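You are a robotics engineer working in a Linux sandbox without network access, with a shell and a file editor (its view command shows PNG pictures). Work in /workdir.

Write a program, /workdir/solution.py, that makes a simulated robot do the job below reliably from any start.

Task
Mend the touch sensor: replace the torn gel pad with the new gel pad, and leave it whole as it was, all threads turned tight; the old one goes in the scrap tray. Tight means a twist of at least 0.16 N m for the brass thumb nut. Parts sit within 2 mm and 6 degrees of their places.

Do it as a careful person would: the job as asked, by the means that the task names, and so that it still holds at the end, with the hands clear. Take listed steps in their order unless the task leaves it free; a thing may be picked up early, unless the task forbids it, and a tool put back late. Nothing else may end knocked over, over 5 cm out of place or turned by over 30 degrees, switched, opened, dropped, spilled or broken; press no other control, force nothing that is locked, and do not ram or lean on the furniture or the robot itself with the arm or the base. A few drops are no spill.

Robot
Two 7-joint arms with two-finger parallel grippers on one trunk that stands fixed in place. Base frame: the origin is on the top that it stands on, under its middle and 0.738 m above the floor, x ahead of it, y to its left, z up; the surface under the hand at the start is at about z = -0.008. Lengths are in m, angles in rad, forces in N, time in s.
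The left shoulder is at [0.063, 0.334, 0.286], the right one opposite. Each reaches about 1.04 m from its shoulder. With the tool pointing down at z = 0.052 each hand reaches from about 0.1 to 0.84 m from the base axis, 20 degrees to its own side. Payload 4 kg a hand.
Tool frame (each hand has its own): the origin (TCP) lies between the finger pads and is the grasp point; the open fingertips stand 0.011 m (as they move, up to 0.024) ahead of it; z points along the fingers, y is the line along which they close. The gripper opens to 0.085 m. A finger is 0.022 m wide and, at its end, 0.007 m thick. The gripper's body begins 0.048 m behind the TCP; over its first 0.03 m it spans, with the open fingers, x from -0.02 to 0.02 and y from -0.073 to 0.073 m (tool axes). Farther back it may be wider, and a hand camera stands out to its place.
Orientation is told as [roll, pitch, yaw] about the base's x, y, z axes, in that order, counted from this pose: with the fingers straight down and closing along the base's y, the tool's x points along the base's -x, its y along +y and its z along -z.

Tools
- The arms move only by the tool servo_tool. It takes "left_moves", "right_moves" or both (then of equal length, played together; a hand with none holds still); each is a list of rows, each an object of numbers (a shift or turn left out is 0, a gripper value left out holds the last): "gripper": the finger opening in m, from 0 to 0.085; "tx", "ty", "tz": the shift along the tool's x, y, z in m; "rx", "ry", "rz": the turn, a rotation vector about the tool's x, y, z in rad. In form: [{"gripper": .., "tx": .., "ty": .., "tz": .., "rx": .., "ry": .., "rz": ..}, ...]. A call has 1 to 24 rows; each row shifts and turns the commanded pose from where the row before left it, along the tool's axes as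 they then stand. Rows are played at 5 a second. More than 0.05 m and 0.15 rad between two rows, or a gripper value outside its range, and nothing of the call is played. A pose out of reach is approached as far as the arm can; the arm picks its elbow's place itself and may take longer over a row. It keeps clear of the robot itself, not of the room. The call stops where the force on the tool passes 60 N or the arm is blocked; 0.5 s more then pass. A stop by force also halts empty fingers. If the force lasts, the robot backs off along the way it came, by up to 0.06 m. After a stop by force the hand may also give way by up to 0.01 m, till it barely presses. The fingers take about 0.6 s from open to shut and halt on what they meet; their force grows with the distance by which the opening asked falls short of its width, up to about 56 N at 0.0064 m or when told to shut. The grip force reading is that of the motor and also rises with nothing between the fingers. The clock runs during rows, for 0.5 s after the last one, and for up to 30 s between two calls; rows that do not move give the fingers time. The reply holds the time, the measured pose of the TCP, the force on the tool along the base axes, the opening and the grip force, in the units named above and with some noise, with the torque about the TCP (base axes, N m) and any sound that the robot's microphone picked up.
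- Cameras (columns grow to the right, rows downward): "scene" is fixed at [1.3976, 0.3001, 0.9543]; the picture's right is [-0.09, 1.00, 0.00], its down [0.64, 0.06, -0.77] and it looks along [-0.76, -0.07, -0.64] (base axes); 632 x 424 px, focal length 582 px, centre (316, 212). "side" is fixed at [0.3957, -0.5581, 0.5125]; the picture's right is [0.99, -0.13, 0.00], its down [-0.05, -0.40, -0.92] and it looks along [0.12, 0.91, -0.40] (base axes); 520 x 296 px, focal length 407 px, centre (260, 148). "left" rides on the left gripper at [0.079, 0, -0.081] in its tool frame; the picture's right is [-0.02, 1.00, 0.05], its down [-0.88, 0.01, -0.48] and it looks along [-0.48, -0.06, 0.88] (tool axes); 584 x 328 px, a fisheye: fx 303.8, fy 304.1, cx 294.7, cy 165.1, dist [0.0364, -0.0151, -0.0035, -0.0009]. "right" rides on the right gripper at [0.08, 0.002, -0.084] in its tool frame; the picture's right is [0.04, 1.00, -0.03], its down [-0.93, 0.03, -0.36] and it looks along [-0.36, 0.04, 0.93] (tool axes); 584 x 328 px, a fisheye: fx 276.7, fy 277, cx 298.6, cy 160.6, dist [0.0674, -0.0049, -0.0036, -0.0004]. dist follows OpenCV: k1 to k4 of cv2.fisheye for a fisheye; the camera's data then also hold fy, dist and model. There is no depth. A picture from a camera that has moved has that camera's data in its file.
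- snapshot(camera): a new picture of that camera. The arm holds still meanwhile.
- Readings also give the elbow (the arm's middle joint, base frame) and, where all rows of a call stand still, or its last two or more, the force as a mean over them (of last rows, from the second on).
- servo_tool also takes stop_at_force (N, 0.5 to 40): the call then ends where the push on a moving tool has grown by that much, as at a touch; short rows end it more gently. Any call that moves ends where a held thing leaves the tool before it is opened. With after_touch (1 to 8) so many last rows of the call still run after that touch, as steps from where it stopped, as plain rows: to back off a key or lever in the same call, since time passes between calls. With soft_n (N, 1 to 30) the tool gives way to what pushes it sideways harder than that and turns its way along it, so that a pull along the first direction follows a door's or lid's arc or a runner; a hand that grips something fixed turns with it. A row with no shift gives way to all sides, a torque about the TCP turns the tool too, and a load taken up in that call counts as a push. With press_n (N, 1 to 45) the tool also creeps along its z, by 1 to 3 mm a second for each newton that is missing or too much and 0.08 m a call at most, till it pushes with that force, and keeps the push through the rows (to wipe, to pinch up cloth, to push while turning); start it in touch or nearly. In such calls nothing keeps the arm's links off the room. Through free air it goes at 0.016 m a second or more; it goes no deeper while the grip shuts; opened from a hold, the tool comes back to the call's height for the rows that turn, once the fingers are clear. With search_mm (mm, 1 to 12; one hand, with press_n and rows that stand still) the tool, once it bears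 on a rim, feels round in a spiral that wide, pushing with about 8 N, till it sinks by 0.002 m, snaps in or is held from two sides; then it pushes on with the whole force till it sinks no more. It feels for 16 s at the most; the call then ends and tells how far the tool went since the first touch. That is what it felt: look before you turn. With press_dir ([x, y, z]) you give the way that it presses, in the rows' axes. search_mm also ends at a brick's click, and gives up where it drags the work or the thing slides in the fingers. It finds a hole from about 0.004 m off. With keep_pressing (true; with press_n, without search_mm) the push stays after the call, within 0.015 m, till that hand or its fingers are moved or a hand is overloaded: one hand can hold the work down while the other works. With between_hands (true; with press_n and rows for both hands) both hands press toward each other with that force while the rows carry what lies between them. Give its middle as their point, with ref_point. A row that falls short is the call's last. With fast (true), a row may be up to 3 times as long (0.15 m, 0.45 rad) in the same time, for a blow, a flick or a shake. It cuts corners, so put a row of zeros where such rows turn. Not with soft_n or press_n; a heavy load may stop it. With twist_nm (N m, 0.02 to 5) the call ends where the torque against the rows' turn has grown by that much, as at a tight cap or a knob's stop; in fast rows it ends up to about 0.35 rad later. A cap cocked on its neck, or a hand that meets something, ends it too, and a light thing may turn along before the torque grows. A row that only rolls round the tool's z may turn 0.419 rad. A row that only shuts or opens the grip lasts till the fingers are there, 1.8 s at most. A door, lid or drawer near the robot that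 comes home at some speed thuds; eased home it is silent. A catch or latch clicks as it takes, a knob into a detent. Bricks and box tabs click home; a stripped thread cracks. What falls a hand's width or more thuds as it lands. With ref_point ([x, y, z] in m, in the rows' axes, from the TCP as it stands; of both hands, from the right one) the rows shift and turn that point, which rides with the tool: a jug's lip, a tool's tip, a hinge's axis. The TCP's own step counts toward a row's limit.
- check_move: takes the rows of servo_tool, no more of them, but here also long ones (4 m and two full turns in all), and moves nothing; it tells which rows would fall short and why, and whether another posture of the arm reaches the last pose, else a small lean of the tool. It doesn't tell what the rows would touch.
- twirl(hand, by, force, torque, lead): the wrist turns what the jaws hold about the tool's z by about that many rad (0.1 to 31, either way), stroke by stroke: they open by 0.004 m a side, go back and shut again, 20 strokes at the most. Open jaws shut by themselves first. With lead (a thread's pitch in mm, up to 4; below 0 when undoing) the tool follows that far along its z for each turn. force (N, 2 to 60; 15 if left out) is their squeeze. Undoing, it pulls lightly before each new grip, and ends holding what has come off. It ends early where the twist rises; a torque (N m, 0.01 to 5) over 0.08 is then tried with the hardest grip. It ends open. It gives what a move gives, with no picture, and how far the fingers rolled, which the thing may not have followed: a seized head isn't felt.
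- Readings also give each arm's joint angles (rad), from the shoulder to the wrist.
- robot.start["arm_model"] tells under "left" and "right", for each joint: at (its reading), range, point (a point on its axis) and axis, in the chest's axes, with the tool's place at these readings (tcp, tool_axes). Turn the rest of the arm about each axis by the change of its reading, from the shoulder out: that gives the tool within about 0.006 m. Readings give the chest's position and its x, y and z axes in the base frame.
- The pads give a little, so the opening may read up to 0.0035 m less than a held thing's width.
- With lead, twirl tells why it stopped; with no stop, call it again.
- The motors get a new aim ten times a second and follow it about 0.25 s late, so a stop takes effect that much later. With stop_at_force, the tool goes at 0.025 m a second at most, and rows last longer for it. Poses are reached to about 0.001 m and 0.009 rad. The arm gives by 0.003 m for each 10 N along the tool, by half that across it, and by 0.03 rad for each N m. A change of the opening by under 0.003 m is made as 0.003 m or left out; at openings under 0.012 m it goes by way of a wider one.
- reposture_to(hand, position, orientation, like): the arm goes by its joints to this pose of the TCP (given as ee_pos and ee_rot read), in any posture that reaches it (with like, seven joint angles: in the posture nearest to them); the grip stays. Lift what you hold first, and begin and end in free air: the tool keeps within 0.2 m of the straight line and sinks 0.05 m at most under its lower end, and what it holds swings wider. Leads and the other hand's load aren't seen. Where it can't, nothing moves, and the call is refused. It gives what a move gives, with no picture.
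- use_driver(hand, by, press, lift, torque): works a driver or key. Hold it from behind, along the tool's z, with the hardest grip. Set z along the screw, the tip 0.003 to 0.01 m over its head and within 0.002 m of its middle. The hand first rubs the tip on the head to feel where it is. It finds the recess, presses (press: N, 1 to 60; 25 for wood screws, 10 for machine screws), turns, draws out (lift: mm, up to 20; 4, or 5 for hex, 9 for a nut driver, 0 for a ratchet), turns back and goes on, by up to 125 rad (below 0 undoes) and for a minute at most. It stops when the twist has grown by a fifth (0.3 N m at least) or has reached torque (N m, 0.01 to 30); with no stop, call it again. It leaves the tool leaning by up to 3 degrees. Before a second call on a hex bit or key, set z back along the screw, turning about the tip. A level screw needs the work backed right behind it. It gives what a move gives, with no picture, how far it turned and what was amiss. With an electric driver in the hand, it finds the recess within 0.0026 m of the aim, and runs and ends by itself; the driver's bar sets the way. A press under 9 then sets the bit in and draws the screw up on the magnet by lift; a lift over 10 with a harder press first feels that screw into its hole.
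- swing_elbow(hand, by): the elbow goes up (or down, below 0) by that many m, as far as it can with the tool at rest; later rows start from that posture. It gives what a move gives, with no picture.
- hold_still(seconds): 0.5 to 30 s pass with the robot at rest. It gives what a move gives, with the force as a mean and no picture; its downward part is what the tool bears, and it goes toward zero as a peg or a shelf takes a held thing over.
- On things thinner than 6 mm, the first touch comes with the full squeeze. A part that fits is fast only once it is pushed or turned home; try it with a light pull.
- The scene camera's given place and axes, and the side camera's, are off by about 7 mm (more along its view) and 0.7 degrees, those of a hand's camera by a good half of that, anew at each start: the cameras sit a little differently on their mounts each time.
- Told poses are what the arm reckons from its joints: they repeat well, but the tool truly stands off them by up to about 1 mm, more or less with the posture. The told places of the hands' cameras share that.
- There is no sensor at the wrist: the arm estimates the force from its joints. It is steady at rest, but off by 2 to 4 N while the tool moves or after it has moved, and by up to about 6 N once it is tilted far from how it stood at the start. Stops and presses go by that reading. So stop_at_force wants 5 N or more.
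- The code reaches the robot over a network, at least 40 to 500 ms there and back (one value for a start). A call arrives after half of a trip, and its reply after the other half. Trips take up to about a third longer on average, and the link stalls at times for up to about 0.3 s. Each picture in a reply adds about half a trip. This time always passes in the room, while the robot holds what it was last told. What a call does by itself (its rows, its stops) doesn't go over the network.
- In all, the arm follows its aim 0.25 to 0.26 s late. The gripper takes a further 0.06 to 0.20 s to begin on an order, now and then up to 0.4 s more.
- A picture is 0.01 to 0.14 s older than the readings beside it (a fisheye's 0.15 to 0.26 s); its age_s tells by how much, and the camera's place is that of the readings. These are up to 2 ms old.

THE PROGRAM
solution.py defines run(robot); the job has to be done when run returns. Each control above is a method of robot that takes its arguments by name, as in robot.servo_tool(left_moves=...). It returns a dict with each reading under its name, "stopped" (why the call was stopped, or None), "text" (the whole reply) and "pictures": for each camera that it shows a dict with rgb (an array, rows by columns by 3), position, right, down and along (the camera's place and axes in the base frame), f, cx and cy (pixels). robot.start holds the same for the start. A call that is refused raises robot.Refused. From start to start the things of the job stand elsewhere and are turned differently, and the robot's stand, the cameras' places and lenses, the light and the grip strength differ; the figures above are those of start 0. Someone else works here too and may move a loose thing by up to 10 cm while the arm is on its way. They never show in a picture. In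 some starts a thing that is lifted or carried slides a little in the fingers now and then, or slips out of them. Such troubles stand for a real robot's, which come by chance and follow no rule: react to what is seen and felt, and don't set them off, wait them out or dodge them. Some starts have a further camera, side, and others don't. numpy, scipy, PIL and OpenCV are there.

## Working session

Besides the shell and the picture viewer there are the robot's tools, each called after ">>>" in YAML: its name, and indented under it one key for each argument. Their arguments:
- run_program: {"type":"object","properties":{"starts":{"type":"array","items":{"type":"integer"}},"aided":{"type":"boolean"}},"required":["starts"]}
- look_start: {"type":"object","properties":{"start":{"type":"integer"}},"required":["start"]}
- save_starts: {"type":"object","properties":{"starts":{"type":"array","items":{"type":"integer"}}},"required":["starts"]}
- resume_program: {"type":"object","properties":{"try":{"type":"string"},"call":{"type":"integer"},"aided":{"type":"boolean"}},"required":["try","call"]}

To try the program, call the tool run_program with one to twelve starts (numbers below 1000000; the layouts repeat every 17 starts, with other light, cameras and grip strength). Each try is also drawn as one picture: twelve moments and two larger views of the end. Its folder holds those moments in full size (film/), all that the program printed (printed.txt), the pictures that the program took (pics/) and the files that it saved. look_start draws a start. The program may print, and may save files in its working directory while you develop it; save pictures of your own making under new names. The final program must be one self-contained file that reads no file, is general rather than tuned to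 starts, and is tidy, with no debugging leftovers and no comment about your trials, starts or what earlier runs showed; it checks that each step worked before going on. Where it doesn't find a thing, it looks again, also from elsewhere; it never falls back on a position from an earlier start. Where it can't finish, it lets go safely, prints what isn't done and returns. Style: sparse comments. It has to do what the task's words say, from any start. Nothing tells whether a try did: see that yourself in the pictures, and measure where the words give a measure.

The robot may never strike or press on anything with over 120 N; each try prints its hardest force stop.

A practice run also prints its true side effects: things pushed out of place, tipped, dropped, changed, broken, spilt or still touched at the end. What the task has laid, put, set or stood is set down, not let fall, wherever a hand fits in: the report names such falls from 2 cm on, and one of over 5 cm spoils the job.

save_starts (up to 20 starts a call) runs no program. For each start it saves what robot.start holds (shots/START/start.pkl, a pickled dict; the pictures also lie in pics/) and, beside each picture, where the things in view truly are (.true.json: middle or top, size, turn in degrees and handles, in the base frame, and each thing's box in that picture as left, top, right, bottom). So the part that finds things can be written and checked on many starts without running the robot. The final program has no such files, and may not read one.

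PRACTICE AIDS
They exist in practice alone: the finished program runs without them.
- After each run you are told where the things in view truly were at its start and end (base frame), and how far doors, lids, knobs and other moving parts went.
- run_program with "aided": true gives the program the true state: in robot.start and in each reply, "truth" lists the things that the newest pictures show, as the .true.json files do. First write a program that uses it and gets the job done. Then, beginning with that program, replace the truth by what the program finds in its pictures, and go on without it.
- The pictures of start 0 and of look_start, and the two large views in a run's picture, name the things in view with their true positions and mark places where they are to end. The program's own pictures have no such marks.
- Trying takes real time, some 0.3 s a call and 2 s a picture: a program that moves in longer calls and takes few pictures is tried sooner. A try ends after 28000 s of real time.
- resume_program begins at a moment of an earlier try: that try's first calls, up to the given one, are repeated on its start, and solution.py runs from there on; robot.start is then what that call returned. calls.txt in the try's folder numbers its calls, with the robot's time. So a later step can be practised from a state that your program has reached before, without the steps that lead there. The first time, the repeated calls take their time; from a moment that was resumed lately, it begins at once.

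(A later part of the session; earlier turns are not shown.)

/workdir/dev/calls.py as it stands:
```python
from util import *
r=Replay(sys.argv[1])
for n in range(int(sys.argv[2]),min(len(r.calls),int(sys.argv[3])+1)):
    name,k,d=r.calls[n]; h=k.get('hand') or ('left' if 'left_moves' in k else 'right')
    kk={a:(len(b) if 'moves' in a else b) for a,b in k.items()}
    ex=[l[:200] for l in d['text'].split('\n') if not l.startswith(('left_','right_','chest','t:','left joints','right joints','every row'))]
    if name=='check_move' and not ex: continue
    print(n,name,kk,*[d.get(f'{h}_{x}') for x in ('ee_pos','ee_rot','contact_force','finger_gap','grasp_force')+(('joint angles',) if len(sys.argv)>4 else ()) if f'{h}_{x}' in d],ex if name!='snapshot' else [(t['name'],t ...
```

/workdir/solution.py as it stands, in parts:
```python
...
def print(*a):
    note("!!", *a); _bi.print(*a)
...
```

```bash
cd /workdir; sed -n '/bring clamp/,$p' runs/010_start11/log.txt | cut -c1-150 | head -70; sed -n '/bring clamp/,$p' runs/010_start2/log.txt | cut -c1-150 | head -60
```

```text
[134  545.4] === bring clamp plate put_aside
[137  549.0] locate clamp plate [1.   0.97 0.94] True [ 0.3368 -0.4492  0.0619] [-0.3994 -0.0263  0.9296] [-0.1078  0.4777 -0.0279]
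[142  557.3]    grip 0.0500 95.5000 0.0497 [ 0.2237  0.1086 -0.6834] twist -0.4100 0.0000
[147  569.7]    touch at 1.0000 [-0.0466 -0.8494]
[152  575.0] locate clamp plate [1.   0.97 0.94] True [ 0.4708 -0.6295 -0.0021] [0.7264 0.112  0.    ] [ 0.      0.     -0.0241]
[152  575.0] === bring light ring put_aside
[156  580.2] locate light ring [0.89 0.86 0.83] True [ 0.3366 -0.4492  0.0536] [-0.1992  0.1256  1.1978] [-0.0443  1.0082  0.0888]
[161  588.1]    grip 0.0497 92.8000 0.0497 [-0.3455 -0.0178 -0.6868] twist -0.4100 0.0000
[165  599.5]    touch at 0.7000 [0.3809 0.0052]
[170  605.0] locate light ring [0.97 0.94 0.91] True [ 0.5313 -0.569  -0.0021] [0.2633 0.4105 0.    ] [0.     0.     0.2119]
[170  605.0] === bring torn gel pad put_in_tray
[173  608.9] locate torn gel pad [1.   0.97 0.94] True [ 0.337  -0.4498  0.0511] [-0.8884  0.2312  2.01  ] [0.1117 1.1174 0.0003]
[178  617.3]    grip 0.0324 92.8000 0.0325 [ 0.0434  0.4597 -0.4946] twist -0.2900 -0.3800
[183  626.9] tray [ 0.1968 -0.2585  0.0019] 110.7242 [0.1635 0.108 ]
[186  630.6]    tray shown 362 0.9337
[187  636.2]    touch at 2.6000 [-0.1096 -0.4654]
[188  637.6]    touch at 2.6000 [-0.0096 -0.4654]
[193  642.8] locate torn gel pad [0.99 0.96 0.93] True [ 0.1957 -0.2594  0.0019] [ 1.1745 -0.1295  0.    ] [0.     0.     0.0973]
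[193  642.8] === bring new gel pad put_on_seat
[197  651.0] locate new gel pad [1.   0.97 0.94] True [ 0.2742 -0.5766 -0.0021] [0.1698 0.2229 0.    ] [ 0.      0.     -0.0275]
[204  665.1]    grip 0.0220 0.2000 0.0325 [0.274  0.6367 0.4295] twist 1.9100 0.0000
[204  665.1] !! new gel pad: the fingers missed it
[212  679.1] locate new gel pad [ 0.03  0.02 -0.03] False [ 0.2731 -0.577  -0.0021] [-0.8671  0.7693  0.    ] [ 0.     0.    -3.221]
[216  685.5]    sightings [((0.88), ([ 0.3565, -0.5989, -0.0021])), ((0.88), ([ 0.3565, -0.5989, -0.0021])), ((0.88), ([ 0.3565, -0.5989, -0.0021])), 
[220  691.4]    confirm new gel pad [ 0.3559 -0.5985  0.    ] [57.7929  9.6614] [0.99]
[224  697.7]    confirm new gel pad [ 0.3561 -0.5984 -0.002 ] [57.532   3.4314] [0.86 0.93]
[230  710.0]    grip 0.0324 86.3000 0.0325 [-0.3009 -0.0527 -0.2705] twist -1.3900 0.0000
[231  710.0]    in hand [0.98 0.94 0.9 ] 1.2600 [-0.3143  0.1646 -0.8783] [-0.8111 -1.2486 -0.1221]
[236  717.9]    in hand [0.92 0.84 0.74] 0.9100 [-0.314   0.6179  0.4533] [ 1.0692 -0.2904  0.5633]
[238  726.6]    touch at -0.3000 [ 0.1428 -0.5139]
[243  731.9] locate new gel pad [0.96 0.97 0.94] True [ 0.3372 -0.4494  0.0516] [-0.3415 -0.495   2.5912] [-1.7349 -0.6562 -0.1291]
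[248  739.6]    grip 0.0324 94.6000 0.0325 [-0.1812  0.0071  0.7508] twist -0.3700 -0.0100
[249  739.6]    in hand [1.   0.96 0.92] 1.9300 [0.1846 0.594  1.4828] [1.7961 0.6292 0.2043]
[253  745.6]    in hand [0.95 0.92 0.59] 1.3300 [-1.1117 -0.0511  0.2813] [-0.439  -1.2719 -0.1007]
[255  753.5]    touch at 3.2000 [0.7493 0.4793]
[256  755.1]    touch at 3.2000 [0.7493 0.4793]
[257  772.3]    press 12 {'search_mm': 3} [ 0.3366 -0.4491  0.0792]  , 1.0]]
[257  772.3] !! new gel pad: it did not go on
[261  783.0]    touch at 3.6000 [-0.8507  1.5385]
[262  784.6]    touch at 3.6000 [-0.4507  1.3385]
[267  789.9] locate new gel pad [0.99 0.95 0.92] True [ 0.4403 -0.4019 -0.0021] [1.0895 0.0016 0.    ] [0.     0.     0.3439]
[272  797.6]    grip 0.0328 86.4000 0.0325 [-0.4067  0.9405  0.2295] twist -0.6100 0.0000
[273  797.6]    in hand [1.   0.96 0.92] 0.7300 [ 0.2877 -0.1587 -1.1175] [-1.6287 -0.8346  0.204 ]
[277  802.5]    in hand [1.   0.96 0.65] 0.6000 [-0.0604  0.0363  0.5383] [ 0.7564 -0.1185  0.1301]
[279  811.0]    touch at -0.1000 [-0.067  -0.1144]
[284  816.4] locate new gel pad [0.98 0.97 0.94] True [ 0.3374 -0.4499  0.0518] [-1.317  -0.2272  2.7559] [-0.4691  0.8874  0.2658]
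[289  823.9]    grip 0.0328 95.5000 0.0325 [-0.5053 -0.5138  0.0201] twist -0.4000 0.0200
[290  823.9]    in hand [0.94 0.9  0.87] 1.8900 [-0.7872  0.6147  1.9082] [ 1.4879 -1.2534 -0.3427]
[294  829.7]    in hand [0.92 0.88 0.64] 0.6600 [-1.088   0.1893  1.0929] [ 0.089  -1.5401  0.1029]
[296  837.6]    touch at 5.4000 [0.0931 0.3277]
[297  839.1]    touch at 5.5000 [0.2931 0.4277]
[298  849.4]    press 12 {'search_mm': 3} [ 0.335  -0.449   0.0806] stopped in row 8 (right hand): it sank and bears again, or is held from two sides;
[298  849.4] !! new gel pad: it did not go on
[302  860.0]    touch at 3.4000 [0.2931 0.5869]
[303  861.6]    touch at 3.6000 [0.6931 0.4869]
[308  866.7] locate new gel pad [0.99 0.96 0.93] True [ 0.4405 -0.4024 -0.0021] [1.7897 0.4153 0.    ] [0.     0.     0.2279]
[313  874.5]    grip 0.0328 86.3000 0.0325 [0.1872 0.3282 0.8295] twist -0.6200 0.0000
[314  874.5]    in hand [0.99 0.95 0.91] 1.1800 [-0.3875 -0.1538 -0.8053] [-0.1107 -1.1732 -0.4268]
[318  879.4]    in hand [0.98 0.95 0.72] 0.9500 [0.1867 0.3295 0.3085] [0.1391 0.0195 0.2318]
[320  887.5]    touch at 2.5000 [-0.1953 -0.0628]
[321  889.1]    touch at 2.6000 [ 0.2047 -0.4628]
[322  899.0]    press 12 {'search_mm': 3} [ 0.3365 -0.448   0.0761] stopped in row 8 (right hand): it sank and bears again, or is held from two sides;
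[327  904.7] locate new gel pad [1.   0.97 0.94] True [ 0.337  -0.4492  0.0515] [-1.3348  0.4953  2.456 ] [ 0.4474  1.0843 -0.1531]
[332  912.5]    grip 0.0324 93.5000 0.0325 [-0.2908 -0.0731  0.4162] twist -0.4200 0.0200
[333  912.5]    in hand [1.   0.96 0.92] 1.3100 [-0.7785  0.1842  1.6366] [-0.6233 -1.1085  0.1032]
[337  918.7]    in hand [0.99 0.95 0.72] 0.7600 [-0.2535 -0.2133  0.0905] [ 0.4783 -1.0679  0.1652]
[339  926.4]    touch at 5.3000 [-0.2689  0.393 ]
[340  927.8]    touch at 5.5000 [0.0311 0.293 ]
[341  937.1]    press 12 {'search_mm': 3} [ 0.3366 -0.4476  0.0803] stopped in row 8 (right hand): it sank and bears again, or is held from two sides;
[341  937.1] !! new gel pad: it did not go on
[138  598.0] === bring clamp plate put_aside
[142  602.1] locate clamp plate [1.   0.97 0.94] True [ 0.1625 -0.0062  0.0647] [-0.6059  0.2062  1.3027] [ 0.4607  0.5219 -0.0857]
[147  609.0]    grip 0.0521 89.6000 0.0519 [-0.7572 -0.3701  0.0656] twist 0.4000 0.0000
[152  621.6]    touch at 0.8000 [0.6623 0.1622]
[157  626.2] locate clamp plate [0.98 0.95 0.92] True [ 0.4471 -0.1405 -0.0025] [0.7099 0.3564 0.    ] [0.     0.     0.1021]
[157  626.2] === bring light ring put_aside
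[161  631.0] locate light ring [0.89 0.87 0.84] True [ 0.1622 -0.0061  0.0553] [-0.3031  0.406   0.9305] [0.0688 0.3333 0.1467]
[166  638.0]    grip 0.0521 88.0000 0.0519 [0.0882 0.3337 0.4797] twist 0.4000 0.0000
[171  650.1]    touch at 1.1000 [-0.8082 -0.7524]
[172  651.7]    touch at 0.8000 [-0.0082 -0.1524]
[177  656.1] locate light ring [0.96 0.93 0.9 ] True [ 0.2371 -0.3062 -0.0025] [-0.1138  0.2132  0.    ] [ 0.      0.     -0.0946]
[177  656.1] === bring torn gel pad put_in_tray
[181  660.7] locate torn gel pad [1.   0.97 0.94] True [ 0.1629 -0.0065  0.0528] [-1.0524  0.1561  1.8722] [-0.6273  0.5165  0.0952]
[186  667.2]    grip 0.0341 88.6000 0.0339 [-0.0878 -0.2534  0.7777] twist 0.4100 0.0100
[190  673.8] tray [ 0.2702 -0.1751  0.0015] 157.1267 [0.1573 0.1058]
[193  677.1]    tray shown 228 1.0000
[194  682.5]    touch at 2.1000 [-0.2335 -0.286 ]
[195  684.0]    touch at 2.1000 [ 0.2665 -0.986 ]
[200  688.6] locate torn gel pad [0.78 0.89 0.86] True [ 0.2691 -0.1738  0.0015] [ 2.7932 -0.2124  0.    ] [ 0.      0.     -0.5524]
[200  688.6] === bring new gel pad put_on_seat
[201  688.6]    check left hand would fall short: row 8, 9, 10, 11 (row 8: the arm would meet the robot's body; short by 0.006 m and 0.052 rad; no cle
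[202  688.6]    check left hand would fall short: row 9, 10, 11 (row 9: the arm would meet the robot's body; short by 0.011 m and 0.087 rad; no clear 
[203  688.6]    check left hand would fall short: row 10, 11 (row 10: the arm would meet the robot's body; short by 0.027 m and 0.175 rad; no clear po
[207  695.7] locate new gel pad [1.   0.97 0.94] True [ 0.0544  0.0699 -0.0025] [-0.1509 -0.1325  0.    ] [0.     0.     0.0832]
[212  702.4]    grip 0.0341 90.0000 0.0339 [-0.5675  0.0228 -0.6213] twist 2.2300 0.2000
[213  702.4]    in hand [0.95 0.9  0.86] 1.4300 [ 0.3361  1.1808 -1.1657] [-2.7533  0.9319  1.0037]
[218  709.9]    in hand [0.91 0.85 0.82] 0.5100 [ 0.5808 -0.1497 -0.0819] [ 0.8366 -1.7943 -0.463 ]
[220  717.6]    touch at 2.8000 [ 0.289  -0.7728]
[221  719.2]    touch at 2.2000 [-0.211  -0.5728]
[222  730.0]    press 12 {'search_mm': 3} [ 0.1594 -0.0011  0.0797] stopped in row 8 (left hand): it sank and bears again, or is held from two sides; 
[227  735.3] locate new gel pad [0.82 0.92 0.75] True [ 0.1631 -0.0056  0.0531] [ 0.7646 -0.1123  2.2191] [ 0.9156  2.275  -0.1757]
[232  741.6]    grip 0.0341 81.2000 0.0339 [-0.0396 -0.1724  0.404 ] twist 0.3900 -0.0400
[233  741.6]    in hand [1.   0.96 0.92] 1.9000 [-0.1057  0.2615  1.9337] [-0.3083 -1.4884 -0.1704]
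[237  746.7]    in hand [0.97 0.93 0.89] 0.6700 [-0.0143  0.1988 -0.0392] [-0.6223 -0.7509 -0.0626]
[239  754.0]    touch at 5.4000 [-0.5053 -0.275 ]
[240  755.5]    touch at 5.4000 [-0.5053 -0.575 ]
[241  764.9]    press 12 {'search_mm': 3} [ 0.1636 -0.0066  0.0809] stopped in row 8 (left hand): it sank and bears again, or is held from two sides; 
[241  764.9] !! new gel pad: it did not go on
[246  777.2]    touch at 3.2000 [-0.0789 -0.3786]
[247  778.7]    touch at 3.1000 [-0.5789  0.0214]
[252  783.1] locate new gel pad [0.99 0.96 0.93] True [ 0.1164 -0.1855 -0.0025] [-0.4011 -0.2761  0.    ] [ 0.     0.    -0.153]
[257  789.8]    grip 0.0341 88.7000 0.0339 [ 0.2096 -0.1746  0.2901] twist -0.2000 0.0000
[258  789.8]    in hand [0.91 0.94 0.9 ] 1.5200 [-0.436  -0.1292 -0.4734] [ 1.188   0.2669 -0.7404]
[263  796.2]    in hand [0.95 0.9  0.86] 0.7900 [-0.0548  0.2791 -0.0904] [-0.8641 -0.7582  0.4087]
[265  804.4]    touch at -0.3000 [ 0.4018 -0.5633]
[270  808.8] locate new gel pad [1.   0.97 0.94] True [ 0.163  -0.0072  0.0533] [ 1.0001 -0.3629  2.4036] [ 1.1734 -0.8898 -0.2512]
[275  815.4]    grip 0.0341 90.2000 0.0339 [-0.6431 -0.3304 -0.0027] twist 0.4200 0.0200
[276  815.4]    in hand [1.   0.96 0.92] 0.8100 [-1.6586  0.0859  1.9616] [-0.0774  1.56   -0.1478]
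[280  820.5]    in hand [0.97 0.93 0.89] 0.5100 [ 0.3457  0.0834 -0.0566] [-0.314  -1.2307 -0.2068]
[282  828.0]    touch at 5.1000 [0.0121 0.7437]
[283  829.4]    touch at 5.1000 [0.0121 0.6437]
[284  839.5]    press 12 {'search_mm': 3} [ 0.1616 -0.0067  0.0819] stopped in row 8 (left hand): it sank and bears again, or is held from two sides; 
[284  839.5] !! new gel pad: it did not go on
[289  852.0]    touch at 3.2000 [-0.424  -0.6726]
[290  853.4]    touch at 3.4000 [-0.524  -0.2726]
[295  858.0] locate new gel pad [0.99 0.96 0.93] True [ 0.1169 -0.1848 -0.0025] [-1.4067  0.1867  0.    ] [ 0.      0.     -0.1021]
[300  864.6]    grip 0.0341 81.3000 0.0339 [-0.3755 -0.8587  0.1901] twist -0.2000 0.0000
[301  864.6]    in hand [1.   0.96 0.92] 0.8000 [-0.7122 -0.0445  0.292 ] [-0.2543  0.5117  0.1049]
[306  871.0]    in hand [0.99 0.9  0.86] 0.9000 [-0.5172  0.0658  0.1033] [ 0.8129  0.4234 -0.2286]
[308  879.3]    touch at -0.1000 [ 0.3393 -0.6687]
```

```bash
cd /workdir/dev; sed -n '/bring clamp/,$p' ../runs/010_start15/log.txt | cut -c1-170 | head -40; python3 calls.py 010_start15 148 195 | cut -c1-300; ls ../runs/010_start15 ../runs/010_start15/film
```

```text
[144  667.3] === bring clamp plate put_aside
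[147  671.2] locate clamp plate [0.98 0.95 0.92] True [0.1439 0.0653 0.0614] [0.3897 0.1819 1.3124] [ 0.2075 -0.5841 -0.0409]
[152  678.7]    grip 0.0545 39.2000 0.0545 [0.9217 0.2803 0.7867] twist 0.3200 0.0000
[153  680.6]    miss [0.0001 0.0001 0.0137] [-0.0025 -0.      0.0019] : [0.1039, -0.1281, 0.6523] | right joints allow a turn about the tool's z of: [3.84, -3.84] | chest
[153  680.6] !! clamp plate: stopped in row 7 (right hand): the held thing left the tool; the commanded pose is now the measured one
[158  687.5]    sightings [((0.88), ([0.1441, 0.0646, 0.0601])), ((0.88), ([0.1441, 0.0646, 0.0601])), ((0.85), ([0.1441, 0.0647, 0.0601])), ((0.43), ([0.1597, 0.0202, 0.
[162  692.9]    confirm clamp plate [0.1446 0.0651 0.0602] [96.6344  1.3036] [0.97]
[166  699.1]    confirm clamp plate [0.1444 0.0649 0.0606] [96.8336  1.1236] [0.98 0.98]
[171  707.4]    grip 0.0548 39.2000 0.0545 [ 0.1045  0.3904 -0.8133] twist 0.3200 0.0000
[172  709.7]    miss [-0.0002  0.0002  0.0091] [-0.0027  0.0002  0.0021] w: [0.113, -0.134, 0.6541] | right joints allow a turn about the tool's z of: [4.014, -3.84] | ch
[172  709.7] !! clamp plate: stopped in row 9 (right hand): the held thing left the tool; the commanded pose is now the measured one
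[177  716.4]    sightings [((0.87), ([0.144 , 0.064 , 0.0601])), ((0.87), ([0.144 , 0.0641, 0.0601])), ((0.87), ([0.144 , 0.0641, 0.0601])), ((0.4), ([0.1598, 0.0201, 0.0
[181  721.7]    confirm clamp plate [0.1442 0.0649 0.0604] [95.8498  1.4305] [0.97]
[185  727.9]    confirm clamp plate [0.1442 0.0649 0.0609] [95.8291  0.9821] [0.98 1.  ]
[190  735.6]    grip 0.0545 39.3000 0.0545 [-0.0167 -0.3275  0.2867] twist 0.3200 0.0000
[193  741.2]    miss [-0.1068 -0.0573  0.0001] [ 0.003  -0.006   0.0043] ow: [0.149, -0.0767, 0.61] | right joints allow a turn about the tool's z of: [3.84, -3.491] | ch
[193  741.2] !! clamp plate: stopped in row 5 (right hand): the held thing left the tool; the commanded pose is now the measured one
[198  747.9]    sightings [((0.21), ([ 0.053 ,  0.3096, -0.0091]))]
[203  756.3]    sightings [((0.31), ([ 0.0207,  0.0051, -0.0091])), ((0.29), ([ 0.0163,  0.0106, -0.0091])), ((0.28), ([ 0.0126,  0.0148, -0.0091])), ((0.24), ([ 0.0084, 
[209  767.4]    sightings []
[213  773.8]    sightings [((0.48), ([0.1522, 0.1172, 0.0601])), ((0.32), ([0.1567, 0.1075, 0.0601]))]
[218  780.4]    sightings [((0.34), ([-0.0833,  0.3586, -0.0091])), ((0.31), ([-0.0895,  0.3589, -0.0091])), ((0.24), ([ 0.0143,  0.3525, -0.0091])), ((0.22), ([ 0.0452, 
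[219  780.4]    check right hand would fall short: row 5, 6, 7, 8 (row 5: the arm would meet the other arm; short by 0.01 m and 0.017 rad; no clear posture reaches the la
[220  780.4]    check right hand would fall short: row 5, 6, 7, 8, 9 (row 5: the arm would meet the other arm; short by 0.018 m and 0.017 rad; no clear posture reaches th
[221  780.4]    check right hand would fall short: row 6, 7 (row 6: the arm would meet the other arm; short by 0.031 m and 0.14 rad; no clear posture reaches the last pos
[222  780.4]    check right hand would fall short: row 6, 7, 8 (row 6: the arm would meet the other arm; short by 0.021 m and 0.035 rad; another posture of the arm reache
[223  780.4]    check right hand would fall short: row 5, 6, 7, 8, 9, 10 (row 5: the arm would meet the other arm; short by 0.015 m and 0.017 rad; another posture of the 
[227  787.6]    sightings [((0.23), ([ 0.079 ,  0.3347, -0.0091])), ((0.23), ([ 0.0789,  0.3341, -0.0091])), ((0.23), ([ 0.0738,  0.3208, -0.0091])), ((0.22), ([ 0.0774, 
[231  793.4]    sightings [((0.52), ([0.1803, 0.1   , 0.0601])), ((0.5), ([0.1774, 0.111 , 0.0601])), ((0.45), ([0.1762, 0.1159, 0.0601])), ((0.31), ([ 0.0665,  0.3111, -
[235  799.2]    confirm clamp plate [0.1831 0.102  0.0656] [110.171  22.99 ] [0.29]
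[238  801.8]    confirm clamp plate [0.1801 0.113  0.0726] [97.4972 28.2392] [0.32]
[244  811.1]    sightings []
[248  817.8]    sightings [((0.32), ([-0.0125,  0.3855, -0.0091])), ((0.31), ([ 0.0003,  0.3677, -0.0091])), ((0.27), ([ 0.0756,  0.3446, -0.0091]))]
[248  817.8] !! Stopped: the clamp plate was not found.
[248  817.8] !! Not done: take off the clamp plate, take off the light ring, scrap the torn gel pad, fit the new gel pad, fit the light ring, fit the clamp plate, fit the
150 servo_tool {'right_moves': 4} [0.1441, 0.0655, 0.1215] [0.003, 0.0, -1.462] [2.9, -0.1, 0.5] 0.0693 0.1 []
151 servo_tool {'right_moves': 8, 'stop_at_force': 7} [0.1443, 0.0659, 0.0809] [0.003, 0.0, -1.462] [3.8, 1.1, 2.1] 0.0693 0.1 []
152 servo_tool {'right_moves': 3} [0.1443, 0.0659, 0.0811] [0.003, 0.0, -1.462] [3.6, 0.9, 3.2] 0.0545 39.2 []
153 servo_tool {'right_moves': 12} [0.1443, 0.0652, 0.098] [0.003, 0.0, -1.462] [2.6, 1.2, 2.4] 0.0441 0.1 ['stopped in row 7 (right hand): the held thing left the tool; the commanded pose is now the measured one']
154 servo_tool {'right_moves': 3} [0.1444, 0.0654, 0.0983] [0.003, 0.0, -1.462] [2.4, 1.3, 2.5] 0.058 0.1 []
155 servo_tool {'right_moves': 5} [0.1439, 0.0649, 0.1378] [0.003, 0.0, -1.462] [1.9, 0.0, 2.0] 0.058 0.2 []
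157 servo_tool {'right_moves': 10} [0.1481, -0.02, 0.1818] [-0.002, 0.351, -1.782] [1.8, 0.0, 0.2] 0.0853 0.0 []
158 snapshot {'camera': 'right'} [('new gel pad', [0.107, 0.212, 0.004], -75.0, 0), ('clamp plate', [0.144, 0.065, 0.064], 97.0, 0), ('brass thumb nut', [0.024, 0.155, -0.001], -54.0, 0), ('brass thumb nut', [0.265, 0.021, -0.001], 7.0, 0), ('dust hood', [0.265, 0.14, 0.027], 96.0, 0), ('torn gel pa
160 servo_tool {'right_moves': 9} [0.1207, 0.0283, 0.1728] [0.0, 0.049, -2.479] [3.8, -0.4, 3.2] 0.0853 0.0 []
161 servo_tool {'right_moves': 4} [0.1207, 0.0284, 0.173] [0.0, 0.049, -2.479] [3.9, -0.6, 2.8] 0.0853 0.1 []
162 snapshot {'camera': 'right'} [('new gel pad', [0.107, 0.212, 0.004], -75.0, 0), ('light ring', [0.144, 0.065, 0.055], 96.0, 0), ('clamp plate', [0.144, 0.065, 0.064], 97.0, 0), ('brass thumb nut', [0.024, 0.155, -0.001], -54.0, 0), ('brass thumb nut', [0.265, 0.021, -0.001], 7.0, 0), ('dust hood
164 servo_tool {'right_moves': 15} [0.1764, 0.0347, 0.1731] [0.0, 0.051, -1.079] [3.8, 0.7, 2.2] 0.0853 0.1 []
165 servo_tool {'right_moves': 4} [0.1763, 0.0347, 0.1731] [0.0, 0.051, -1.082] [3.9, 0.8, 2.2] 0.0853 0.0 []
166 snapshot {'camera': 'right'} [('new gel pad', [0.107, 0.212, 0.004], -75.0, 0), ('clamp plate', [0.144, 0.065, 0.064], 97.0, 0), ('brass thumb nut', [0.024, 0.155, -0.001], -54.0, 0), ('brass thumb nut', [0.265, 0.021, -0.001], 7.0, 0), ('dust hood', [0.265, 0.14, 0.027], 96.0, 0), ('torn gel pa
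169 servo_tool {'right_moves': 7} [0.1442, 0.0648, 0.1219] [0.003, 0.0, -1.462] [3.2, 0.2, 3.6] 0.0693 0.1 []
170 servo_tool {'right_moves': 9, 'stop_at_force': 7} [0.1445, 0.065, 0.0826] [0.003, -0.002, -1.461] [3.3, -0.6, 1.4] 0.0693 0.0 []
171 servo_tool {'right_moves': 3} [0.1445, 0.0651, 0.0827] [0.003, 0.0, -1.461] [3.2, -0.7, 2.3] 0.0548 39.2 []
172 servo_tool {'right_moves': 12} [0.1444, 0.0648, 0.1029] [0.003, 0.0, -1.462] [0.4, -0.2, 1.6] 0.0441 0.0 ['stopped in row 9 (right hand): the held thing left the tool; the commanded pose is now the measured one']
173 servo_tool {'right_moves': 3} [0.1444, 0.0649, 0.1029] [0.003, 0.0, -1.462] [0.2, -0.2, 1.1] 0.058 0.0 []
174 servo_tool {'right_moves': 4} [0.1439, 0.0647, 0.1427] [0.003, 0.0, -1.462] [2.1, -0.3, 0.8] 0.058 0.1 []
176 servo_tool {'right_moves': 10} [0.1476, -0.0192, 0.1827] [-0.002, 0.351, -1.786] [3.0, 0.9, 1.5] 0.0853 0.0 []
177 snapshot {'camera': 'right'} [('new gel pad', [0.107, 0.212, 0.004], -75.0, 0), ('clamp plate', [0.144, 0.065, 0.064], 96.0, 0), ('brass thumb nut', [0.024, 0.155, -0.001], -54.0, 0), ('brass thumb nut', [0.265, 0.021, -0.001], 7.0, 0), ('dust hood', [0.265, 0.14, 0.027], 96.0, 0), ('torn gel pa
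179 servo_tool {'right_moves': 9} [0.1198, 0.0279, 0.1727] [0.003, 0.052, -2.484] [2.1, -0.3, 2.2] 0.0853 0.1 []
180 servo_tool {'right_moves': 4} [0.1203, 0.0266, 0.1731] [0.002, 0.052, -2.482] [2.3, -0.1, 2.4] 0.0853 0.0 []
181 snapshot {'camera': 'right'} [('new gel pad', [0.107, 0.212, 0.004], -75.0, 0), ('light ring', [0.144, 0.065, 0.055], 96.0, 0), ('clamp plate', [0.144, 0.065, 0.064], 96.0, 0), ('brass thumb nut', [0.024, 0.155, -0.001], -54.0, 0), ('brass thumb nut', [0.265, 0.021, -0.001], 7.0, 0), ('dust hood
183 servo_tool {'right_moves': 15} [0.1764, 0.035, 0.173] [0.0, 0.052, -1.082] [2.7, -1.4, 1.1] 0.0853 0.0 []
184 servo_tool {'right_moves': 4} [0.1764, 0.035, 0.173] [0.0, 0.052, -1.082] [2.9, -1.5, 1.0] 0.0853 0.1 []
185 snapshot {'camera': 'right'} [('new gel pad', [0.107, 0.212, 0.004], -75.0, 0), ('clamp plate', [0.144, 0.065, 0.064], 96.0, 0), ('brass thumb nut', [0.024, 0.155, -0.001], -54.0, 0), ('brass thumb nut', [0.265, 0.021, -0.001], 7.0, 0), ('dust hood', [0.265, 0.14, 0.027], 96.0, 0), ('torn gel pa
188 servo_tool {'right_moves': 7} [0.1439, 0.0649, 0.1217] [-0.002, -0.002, -1.454] [2.6, 0.4, 1.3] 0.0693 0.0 []
189 servo_tool {'right_moves': 8, 'stop_at_force': 7} [0.1438, 0.0648, 0.0813] [-0.004, -0.003, -1.454] [3.0, -0.8, 1.3] 0.0693 0.0 []
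190 servo_tool {'right_moves': 3} [0.1438, 0.0649, 0.0816] [-0.002, -0.002, -1.463] [3.1, -0.2, 1.1] 0.0545 39.3 []
191 servo_tool {'right_moves': 13} [0.1434, 0.0654, 0.1115] [-0.002, -0.002, -1.463] [3.0, -0.3, 0.5] 0.0545 39.3 []
193 servo_tool {'right_moves': 8} [0.1891, 0.1773, 0.1223] [-0.003, -0.006, -1.464] [2.7, -1.3, 2.8] 0.0441 0.1 ['stopped in row 5 (right hand): the held thing left the tool; the commanded pose is now the measured one']
194 servo_tool {'right_moves': 3} [0.189, 0.1773, 0.1223] [-0.004, -0.004, -1.463] [3.1, -0.7, 2.6] 0.058 0.0 []
195 servo_tool {'right_moves': 4} [0.1897, 0.1769, 0.1631] [-0.004, -0.004, -1.463] [2.3, 0.0, -0.7] 0.058 0.1 []
../runs/010_start15:
calls.txt
film
film.png
log.txt
pics
printed.txt
rec.pkl
solution.py
table.png

../runs/010_start15/film:
00_0s.png
01_24s.png
02_44s.png
03_71s.png
04_91s.png
05_114s.png
06_139s.png
07_167s.png
08_388s.png
09_590s.png
10_713s.png
11_822s.png
```

```bash
cd /workdir; for s in 1 2 3 9 11 15; do echo == $s; sed -n '/bring dust/,/bring new/p' runs/010_start$s/log.txt | grep -E "bring|grip|touch|!!|twirl" | cut -c1-128 | sed 's/===//; s/twirl {.by.: -31.0, .lead.: -1.0,//' | awk '{printf "%s\n", substr($0,6)}' | cut -c1-100 | head -42; done
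```

```text
== 1
 108.6]  bring dust hood put_aside
 126.8]    grip 0.0164 44.5000 0.0164 [-0.0472  0.     -0.494 ] twist 0.9000 0.0000
 141.2]    touch at 0.7000 [ 0.3893 -0.264 ]
 163.2]  bring first thumb nut put_aside
 249.7]     'force': 30} [0.5271 0.2701 0.1019] 0.0344  : -16.23
 315.9]     'force': 30} [0.5262 0.2694 0.1072] 0.0224 it has come off its thread and is s
 317.2]    grip 0.0224 47.2000 0.0225 [  0.8579   0.3547 -11.0137] twist -2.1700 0.0000
 336.0]    touch at 2.3000 [ 0.4684 -0.0351]
 337.6]    touch at 2.3000 [-0.0316 -0.0351]
 342.3]  bring second thumb nut put_aside
 426.0]     'force': 30} [0.5816 0.3307 0.1024] 0.0344  : -16.23
 493.0]     'force': 30} [0.5814 0.3305 0.107 ] 0.0224 it has come off its thread and is s
 494.3]    grip 0.0224 46.6000 0.0225 [  0.2454   0.1305 -10.7137] twist -2.3000 0.0000
 511.9]    touch at 1.7000 [-0.0316 -0.4351]
 513.4]    touch at 1.7000 [ 0.6684 -0.8351]
 519.3]  bring clamp plate put_aside
 530.9]    grip 0.0532 46.7000 0.0532 [-0.2692 -0.2273  0.6437] twist 0.9000 0.0000
 541.1]    touch at 4.4000 [0.5765 0.2968]
 542.7]    touch at 4.4000 [ 0.4765 -0.1032]
 547.2]  bring light ring put_aside
 556.9]    grip 0.0532 45.6000 0.0532 [ 0.0209 -0.3532 -0.7593] twist 0.9000 0.0000
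 573.4]    touch at 0.9000 [ 0.0673 -0.5143]
 578.1]  bring torn gel pad put_in_tray
 594.3]    grip 0.0348 44.7000 0.0348 [-0.2833  0.4724  0.0178] twist 0.9200 0.0300
 611.2]    touch at 3.8000 [0.6474 0.4883]
 612.6]    touch at 3.7000 [0.6474 0.2883]
 617.0]  bring new gel pad put_on_seat
== 2
  97.7]  bring dust hood put_aside
 113.2]    grip 0.0161 89.6000 0.0160 [-0.0869 -0.229  -0.407 ] twist 0.4000 0.0000
 123.7]    touch at 0.5000 [ 0.3692 -0.0856]
 145.2]  bring first thumb nut put_aside
 230.7]     'force': 30} [ 0.1883 -0.0362  0.1046] 0.0325  : -16.23
 299.9]     'force': 30} [ 0.1882 -0.0361  0.1044] 0.0325  : -12.56
 335.4]     'force': 30} [ 0.1884 -0.0367  0.1084] 0.0220 it has come off its thread and i
 336.7]    grip 0.0220 90.2000 0.0220 [  0.5719  -0.2389 -10.5201] twist 0.3600 0.0000
 353.8]    touch at 0.2000 [-0.2796  0.0132]
 358.5]  bring second thumb nut put_aside
 434.9]     'force': 30} [0.1371 0.0252 0.1034] 0.0325  : -13.28
 504.9]     'force': 30} [0.1371 0.0252 0.1033] 0.0325  : -12.56
 572.6]     'force': 30} [0.1364 0.0256 0.1076] 0.0220 it has come off its thread and is s
 573.9]    grip 0.0220 89.4000 0.0220 [-0.6264 -0.0667 -9.8201] twist 0.4500 0.0000
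 593.1]    touch at -0.2000 [ 0.5204 -0.9868]
 598.0]  bring clamp plate put_aside
 609.0]    grip 0.0521 89.6000 0.0519 [-0.7572 -0.3701  0.0656] twist 0.4000 0.0000
 621.6]    touch at 0.8000 [0.6623 0.1622]
 626.2]  bring light ring put_aside
 638.0]    grip 0.0521 88.0000 0.0519 [0.0882 0.3337 0.4797] twist 0.4000 0.0000
 650.1]    touch at 1.1000 [-0.8082 -0.7524]
 651.7]    touch at 0.8000 [-0.0082 -0.1524]
 656.1]  bring torn gel pad put_in_tray
 667.2]    grip 0.0341 88.6000 0.0339 [-0.0878 -0.2534  0.7777] twist 0.4100 0.0100
 682.5]    touch at 2.1000 [-0.2335 -0.286 ]
 684.0]    touch at 2.1000 [ 0.2665 -0.986 ]
 688.6]  bring new gel pad put_on_seat
== 3
  87.8]  bring dust hood put_aside
 104.5]    grip 0.0148 49.1000 0.0149 [-0.4678 -0.1661  0.0978] twist 0.7700 0.0000
 118.0]    touch at 0.6000 [ 1.2561 -0.6174]
 138.6]  bring first thumb nut put_aside
 224.4]     'force': 30} [0.5612 0.2743 0.0933] 0.0311  : -16.40
 275.0]     'force': 30} [0.5604 0.2741 0.0975] 0.0203 it has come off its thread and is s
 276.2]    grip 0.0203 50.0000 0.0205 [  0.8379   0.3229 -10.4977] twist -2.3200 0.0000
 293.6]    touch at 1.2000 [ 0.3379 -0.6812]
 295.0]    touch at 1.2000 [ 0.8379 -0.5812]
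 299.4]  bring second thumb nut put_aside
 376.0]     'force': 30} [0.6177 0.3237 0.0928] 0.0311  : -13.10
 444.8]     'force': 30} [0.6172 0.3231 0.0938] 0.0311  : -12.56
 496.0]     'force': 30} [0.6178 0.323  0.0972] 0.0203 it has come off its thread and is s
 497.2]    grip 0.0203 49.8000 0.0205 [  0.0659  -0.3273 -10.2977] twist -2.4200 0.0000
 513.7]    touch at 1.3000 [0.8379 0.0188]
 515.0]    touch at 1.3000 [ 0.6379 -0.0812]
 520.5]  bring clamp plate put_aside
 530.9]    grip 0.0488 50.0000 0.0485 [ 0.3944 -0.059  -0.8701] twist 0.7700 0.0000
 544.1]    touch at 0.7000 [-0.9358 -0.0649]
 548.3]  bring light ring put_aside
 562.1]    grip 0.0488 48.7000 0.0485 [-0.2916 -0.3539 -0.948 ] twist 0.7700 0.0200
 573.2]    touch at 3.0000 [-0.0114  0.3493]
 574.5]    touch at 3.1000 [-0.2114 -0.1507]
 578.5]  bring torn gel pad put_in_tray
 588.5]    grip 0.0320 49.4000 0.0317 [ 0.1603  0.2422 -0.0415] twist 0.7900 0.0300
 611.5] !! torn gel pad: the tray is not under it
 623.4]    touch at 3.4000 [ 0.9639 -0.4686]
 624.9]    touch at 3.7000 [ 1.7639 -0.6686]
 634.9]    grip 0.0317 49.6000 0.0317 [-0.4391 -0.0838  0.7913] twist -0.2000 0.0000
 656.9] !! torn gel pad: the tray is not under it
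 666.9]    touch at 0.2000 [ 0.8205 -0.6088]
 676.9]    grip 0.0317 49.8000 0.0317 [-0.2453  0.0227 -0.3087] twist -0.1900 0.0000
 697.8] !! torn gel pad: the tray is not under it
 707.9]    touch at 0.0000 [0.9396 0.197 ]
 717.6]    grip 0.0317 50.3000 0.0317 [-0.9269 -0.1245  0.3913] twist -0.2000 0.0000
 740.0] !! torn gel pad: the tray is not under it
 750.3]    touch at -0.3000 [ 0.1227 -0.1379]
 760.0]    grip 0.0317 49.2000 0.0317 [-0.3643 -0.3075  0.6913] twist -0.1900 0.0000
 780.8] !! torn gel pad: the tray is not under it
 792.6]    touch at -0.2000 [0.2383 0.9826]
 802.4]    grip 0.0320 49.3000 0.0317 [-0.2147 -0.0945  0.3913] twist -0.2000 0.0000
 823.5] !! torn gel pad: the tray is not under it
== 9
  90.4]  bring dust hood put_aside
 106.1]    grip 0.0152 55.8000 0.0150 [ 0.181  -0.054   0.9129] twist 0.6900 0.0000
 109.1] !! dust hood: the arm fell short
 112.1] !! dust hood: the arm fell short
 116.5]    touch at 1116.0000 [ 0.4 -0.3]
 117.8]    touch at 1115.9000 [ 0.5 -0.3]
 131.5]    grip 0.0152 60.1000 0.0150 [-0.2687 -0.3393  0.0587] twist 0.7000 0.0300
 143.1]    touch at 4.1000 [1.1314 0.1715]
 144.5]    touch at 4.0000 [0.5314 0.6715]
 164.3]  bring first thumb nut put_aside
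 235.9]     'force': 30} [0.6229 0.3202 0.0923] 0.0312  : -12.56
 305.2]     'force': 30} [0.6223 0.32   0.0919] 0.0312  : -12.56
 374.1]     'force': 30} [0.6221 0.3202 0.0933] 0.0312  : -12.56
 394.5]     'force': 60} [0.6218 0.3205 0.096 ] 0.0204 it has come off its thread and is s
 395.7]    grip 0.0204 59.5000 0.0207 [ 0.5369  0.9213 -9.1632] twist -2.4100 0.0000
 411.4]    touch at -1.3000 [-0.0985 -0.5407]
 415.7]  bring second thumb nut put_aside
 493.0]     'force': 30} [0.6789 0.3697 0.0915] 0.0312  : -12.40
 563.8]     'force': 30} [0.6797 0.3695 0.0925] 0.0312  : -12.56
 633.2]     'force': 30} [0.6796 0.3696 0.0919] 0.0312  : -12.56
 670.5]     'force': 60} [0.6798 0.3688 0.0965] 0.0208 it has come off its thread and is s
 671.7]    grip 0.0208 59.5000 0.0207 [ 0.1307 -0.4883 -9.7632] twist -2.4900 0.0000
 690.3]    touch at -1.3000 [ 0.1015 -0.5407]
 694.8]  bring clamp plate put_aside
 707.1]    grip 0.0492 59.5000 0.0488 [-0.083   0.2567  0.307 ] twist 0.6900 0.0100
 715.3] !! clamp plate: stopped in row 10 (left hand): the held thing left the tool; the commanded p
 730.7]  bring light ring put_aside
 741.8]    grip 0.0488 57.8000 0.0488 [-0.2736 -0.3627 -0.2083] twist 0.6900 0.0000
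 755.9]    touch at 0.5000 [ 0.3103 -0.5825]
 760.1]  bring torn gel pad put_in_tray
 774.3]    grip 0.0320 59.6000 0.0319 [-0.4403 -0.4911 -0.0435] twist 0.6800 0.0100
 790.1]    touch at 2.9000 [-0.1304  0.4766]
 791.5]    touch at 2.9000 [0.1696 0.2766]
 795.5]  bring new gel pad put_on_seat
== 11
 106.7]  bring dust hood put_aside
 122.4]    grip 0.0151 87.4000 0.0153 [-0.3921 -0.2002  0.3751] twist -0.4000 0.0000
 139.8]    touch at 0.9000 [0.4595 0.0922]
 165.1]  bring first thumb nut put_aside
 253.4]     'force': 30} [ 0.3629 -0.4766  0.1025] 0.0313  : -16.40
 305.8]     'force': 30} [ 0.3627 -0.4761  0.1047] 0.0205 it has come off its thread and i
 307.3]    grip 0.0205 95.7000 0.0210 [-0.4627 -0.2511 -9.7065] twist -0.3600 0.0000
 330.6]    touch at 1.0000 [-0.0248 -0.3778]
 332.2]    touch at 1.0000 [-0.0248 -0.3778]
 337.8]  bring second thumb nut put_aside
 425.5]     'force': 30} [ 0.3098 -0.4207  0.1012] 0.0317  : -16.93
 495.6]     'force': 30} [ 0.31   -0.4205  0.1007] 0.0313  : -12.56
 515.9]     'force': 30} [ 0.3096 -0.4208  0.1039] 0.0209 it has come off its thread and i
 517.3]    grip 0.0209 95.6000 0.0210 [-0.7975  0.0891 -8.7065] twist -0.4600 0.0000
 538.8]    touch at -0.1000 [0.5752 0.1222]
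 545.4]  bring clamp plate put_aside
 557.3]    grip 0.0500 95.5000 0.0497 [ 0.2237  0.1086 -0.6834] twist -0.4100 0.0000
 569.7]    touch at 1.0000 [-0.0466 -0.8494]
 575.0]  bring light ring put_aside
 588.1]    grip 0.0497 92.8000 0.0497 [-0.3455 -0.0178 -0.6868] twist -0.4100 0.0000
 599.5]    touch at 0.7000 [0.3809 0.0052]
 605.0]  bring torn gel pad put_in_tray
 617.3]    grip 0.0324 92.8000 0.0325 [ 0.0434  0.4597 -0.4946] twist -0.2900 -0.3800
 636.2]    touch at 2.6000 [-0.1096 -0.4654]
 637.6]    touch at 2.6000 [-0.0096 -0.4654]
 642.8]  bring new gel pad put_on_seat
== 15
 107.1]  bring dust hood put_aside
 124.5]    grip 0.0168 38.6000 0.0168 [-0.3338 -0.2191 -0.4363] twist 0.3300 0.0300
 135.1]    touch at 4.5000 [0.5759 1.171 ]
 136.6]    touch at 4.4000 [0.3759 0.871 ]
 162.1]  bring first thumb nut put_aside
 250.2]     'force': 30} [0.1486 0.0231 0.1001] 0.0348  : -16.58
 319.0]     'force': 30} [0.1486 0.023  0.1002] 0.0348  : -12.56
 388.2]     'force': 30} [0.1489 0.0231 0.1004] 0.0348  : -12.56
 408.9]     'force': 60} [0.149  0.023  0.1041] 0.0229 it has come off its thread and is s
 410.3]    grip 0.0229 41.0000 0.0231 [ 0.4159 -0.1852 -9.0113] twist -2.7800 0.0000
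 430.2]    touch at -2.1000 [0.2707 0.0184]
 435.4]  bring second thumb nut put_aside
 520.2]     'force': 30} [0.1394 0.1063 0.1013] 0.0345  : -16.58
 589.7]     'force': 30} [0.1392 0.1066 0.1007] 0.0345  : -12.56
 641.0]     'force': 30} [0.1398 0.1065 0.1045] 0.0220 it has come off its thread and is s
 642.3]    grip 0.0220 40.1000 0.0231 [ 0.2364 -0.1976 -9.4113] twist -2.8500 0.0000
 662.4]    touch at -1.5000 [0.3707 0.6184]
 667.3]  bring clamp plate put_aside
 678.7]    grip 0.0545 39.2000 0.0545 [0.9217 0.2803 0.7867] twist 0.3200 0.0000
 680.6] !! clamp plate: stopped in row 7 (right hand): the held thing left the tool; the commanded p
 707.4]    grip 0.0548 39.2000 0.0545 [ 0.1045  0.3904 -0.8133] twist 0.3200 0.0000
 709.7] !! clamp plate: stopped in row 9 (right hand): the held thing left the tool; the commanded p
 735.6]    grip 0.0545 39.3000 0.0545 [-0.0167 -0.3275  0.2867] twist 0.3200 0.0000
 741.2] !! clamp plate: stopped in row 5 (right hand): the held thing left the tool; the commanded p
 817.8] !! Stopped: the clamp plate was not found.
 817.8] !! Not done: take off the clamp plate, take off the light ring, scrap the torn gel pad, fit 
```

```bash
cd /workdir/dev; python3 calls.py 010_start1 343 356 | cut -c1-260; python3 calls.py 010_start9 165 171 | cut -c1-260; python3 calls.py 010_start1 155 161 | cut -c1-260; grep -n "locate dust" ../runs/010_start{9,15}/log.txt | cut -c1-200;  grep -n "locate light" ../runs/010_start3/log.txt | cut -c1-200
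```

```text
343 servo_tool {'left_moves': 9, 'stop_at_force': 7} [0.5975, 0.4491, 0.0225] [-0.002, 0.002, -2.304] [-0.9, -1.3, 2.0] 0.0488 0.1 []
344 servo_tool {'left_moves': 3} [0.5976, 0.4492, 0.0229] [0.003, -0.003, -2.304] [-1.2, -1.2, 1.6] 0.0348 47.0 []
345 snapshot {'camera': 'left'} [('new gel pad', [0.598, 0.449, 0.007], 48.0, 1), ('clamp plate', [0.644, 0.21, -0.001], 48.0, 0), ('brass thumb nut', [0.644, 0.405, 0.002], -115.0, 0), ('dust hood', [0.27, 0.015, 0.029], -42.0, 0)]
346 servo_tool {'left_moves': 3} [0.5975, 0.4491, 0.0525] [0.005, -0.003, -2.304] [-0.6, -0.6, -2.6] 0.0348 46.5 []
348 servo_tool {'left_moves': 9} [0.5547, 0.3006, 0.1211] [0.0, 0.0, -2.3] [-1.1, -2.1, 0.4] 0.0348 44.9 []
349 snapshot {'camera': 'left'} [('new gel pad', [0.555, 0.301, 0.1], 48.0, 0), ('clamp plate', [0.644, 0.21, -0.001], 48.0, 0), ('brass thumb nut', [0.644, 0.405, 0.002], -115.0, 0), ('brass thumb nut', [0.539, 0.15, 0.002], -46.0, 0), ('dust hood', [0.27, 0.
350 servo_tool {'left_moves': 3} [0.5545, 0.3003, 0.1509] [0.0, 0.0, -2.3] [-1.7, -0.7, -2.0] 0.0348 44.8 []
352 servo_tool {'left_moves': 11} [0.599, 0.45, 0.0481] [-0.001, 0.0, -2.295] [-1.6, 0.4, 1.0] 0.0312 45.6 []
353 servo_tool {'left_moves': 19, 'stop_at_force': 7} [0.5993, 0.4498, 0.0319] [-0.001, 0.0, -2.295] [-1.7, 0.2, 2.3] 0.0312 45.8 ["stopped in row 12 (left hand): the force on the tool changed by as much as was asked; the commanded pose now lies on the row's l
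354 servo_tool {'left_moves': 11, 'stop_at_force': 7} [0.5991, 0.45, 0.0318] [0.002, 0.003, -2.3] [-0.9, 0.8, 2.2] 0.0256 22.5 ["stopped in row 4 (left hand): the force on the tool changed by as much as was asked; the commanded pose now lies on the row's line,
355 servo_tool {'left_moves': 3} [0.5991, 0.45, 0.0318] [0.002, 0.003, -2.3] [-1.1, 0.7, 1.7] 0.0488 0.1 []
356 servo_tool {'left_moves': 3} [0.5987, 0.45, 0.0618] [0.002, 0.003, -2.3] [-0.6, -0.1, -0.4] 0.0488 0.1 []
165 servo_tool {'left_moves': 8, 'stop_at_force': 7} [0.6515, 0.3447, 0.0763] [-0.007, 0.014, -2.429] [-0.4, 0.1, 1.9] 0.0628 0.0 []
166 servo_tool {'left_moves': 3} [0.6516, 0.3446, 0.0767] [-0.007, 0.014, -2.429] [-0.3, 0.1, 2.8] 0.0492 59.5 []
167 servo_tool {'left_moves': 13} [0.6513, 0.3442, 0.1067] [-0.005, 0.016, -2.429] [-0.7, 1.6, 0.6] 0.0492 59.1 []
169 servo_tool {'left_moves': 8} [0.4672, 0.1587, 0.115] [-0.004, 0.002, 3.009] [-0.6, 2.3, 0.3] 0.0492 59.6 []
170 servo_tool {'left_moves': 10} [0.3482, 0.0427, 0.1143] [-0.005, 0.0, 2.358] [-2.2, 2.2, 2.2] 0.038 0.0 ['stopped in row 10 (left hand): the held thing left the tool; the commanded pose is now the measured one']
171 servo_tool {'left_moves': 3} [0.348, 0.0426, 0.1143] [-0.005, 0.0, 2.358] [-2.5, 2.2, 1.9] 0.052 0.1 []
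155 servo_tool {'left_moves': 3} [0.5539, 0.3002, 0.0828] [0.0, -0.002, -2.3] [-2.5, 0.9, 3.3] 0.0532 46.7 []
156 servo_tool {'left_moves': 13} [0.5536, 0.3006, 0.1128] [0.0, -0.002, -2.3] [-1.0, -0.8, -0.2] 0.0532 47.2 []
158 servo_tool {'left_moves': 10} [0.6435, 0.2107, 0.0399] [0.0, -0.004, -2.3] [-1.7, -1.3, -0.4] 0.0532 46.6 []
159 servo_tool {'left_moves': 19, 'stop_at_force': 7} [0.6445, 0.2102, 0.0197] [0.0, -0.002, -2.3] [-0.9, -0.3, 1.5] 0.0532 47.2 ["stopped in row 14 (left hand): the force on the tool changed by as much as was asked; the commanded pose now lies on the row's li
160 servo_tool {'left_moves': 9, 'stop_at_force': 7} [0.6444, 0.2098, 0.0197] [0.0, -0.002, -2.3] [-0.9, 0.1, 0.9] 0.0532 47.2 ["stopped in row 4 (left hand): the force on the tool changed by as much as was asked; the commanded pose now lies on the row's line,
161 servo_tool {'left_moves': 3} [0.6441, 0.2109, 0.0197] [0.0, -0.002, -2.3] [-0.6, -0.3, 0.7] 0.0676 0.1 []
../runs/010_start9/log.txt:16:[ 59   99.9] locate dust hood [1.   0.91 0.71] True [0.6507 0.3447 0.0354] [-0.2792  0.1665 -0.2861] [ 0.1762  0.2169 -0.1182]
../runs/010_start9/log.txt:25:[ 75  125.0] locate dust hood [0.85 0.95 0.92] True [0.6529 0.3455 0.0392] [ 2.3635 -0.5843 -5.4225] [ 0.3273 -1.5426 -0.3413]
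../runs/010_start9/log.txt:29:[ 91  148.6] locate dust hood [0.98 0.95 0.92] True [ 0.4725  0.2855 -0.0094] [0.138 0.004 0.   ] [0.     0.     0.0394]
../runs/010_start15/log.txt:18:[ 63  117.0] locate dust hood [0.89 0.87 0.81] True [0.144  0.0673 0.0437] [ 2.4637 -0.0016  2.4748] [ 0.1119 -1.8402 -0.2073]
../runs/010_start15/log.txt:23:[ 78  141.3] locate dust hood [0.98 0.95 0.92] True [ 0.2648  0.1398 -0.0091] [-0.9904  0.0811  0.    ] [ 0.      0.     -0.0938]
46:[163  555.9] locate light ring [0.94 0.92 0.89] True [0.5897 0.2992 0.0462] [0.4215 0.0232 1.6301] [-1.1793 -0.8664  0.1699]
50:[179  578.5] locate light ring [0.96 0.93 0.9 ] True [ 0.5132  0.0728 -0.0086] [-1.3601 -0.0473  0.    ] [0.     0.     0.0562]
```

```bash
cd /workdir; cat > dev/x6.py <<'EOF'
import numpy as np
def run(robot):
    z0 = robot.start["right_ee_pos"][2]
    def mv(rows): return robot.servo_tool(right_moves=rows)
    def look(r):
        d = robot.snapshot(camera="right")
        t = [t for t in d["truth"] if t["name"] == "clamp plate"]
        return "t%.1f up%.1f plate%s/%s gap%.1f F%.0f fz%.1f" % (r["t"], (r["right_ee_pos"][2]-z0)*1000, t and round(t[0]["centre"][2]*1000-64), t and t[0]["tilt"], r["right_finger_gap"]*1000, r["right_grasp_force"], r["right_contact_force"][2])
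    for k in range(8):
        g = 0.0435 if k % 2 == 0 else 0.0
        if k: r = mv([{"gripper": g}, {"tz": 0}, {"tz": 0}])
        print("trial", k, g)
        r = mv([{"tz": -0.0025}] * 4); print("  ", look(r), r["stopped"] and "STOP")
        for j in range(4):
            if r["right_finger_gap"] < 0.05: break
            r = mv([{"tz": 0}] * 8 if j < 2 else [{"tz": -0.002}, {"tz": 0.002}] * 5); print("  ", look(r), r["stopped"] and "STOP")
        if r["right_finger_gap"] < 0.05: r = mv([{"gripper": 0.07}, {"tz": 0}])
        dz = r["right_ee_pos"][2] - z0
        r = mv([{"tz": dz / 5}] * 5)
        r = mv([{"gripper": 0.07}, {"tz": 0}])
EOF
cp dev/x6.py solution.py
```

```text
(no output)
```

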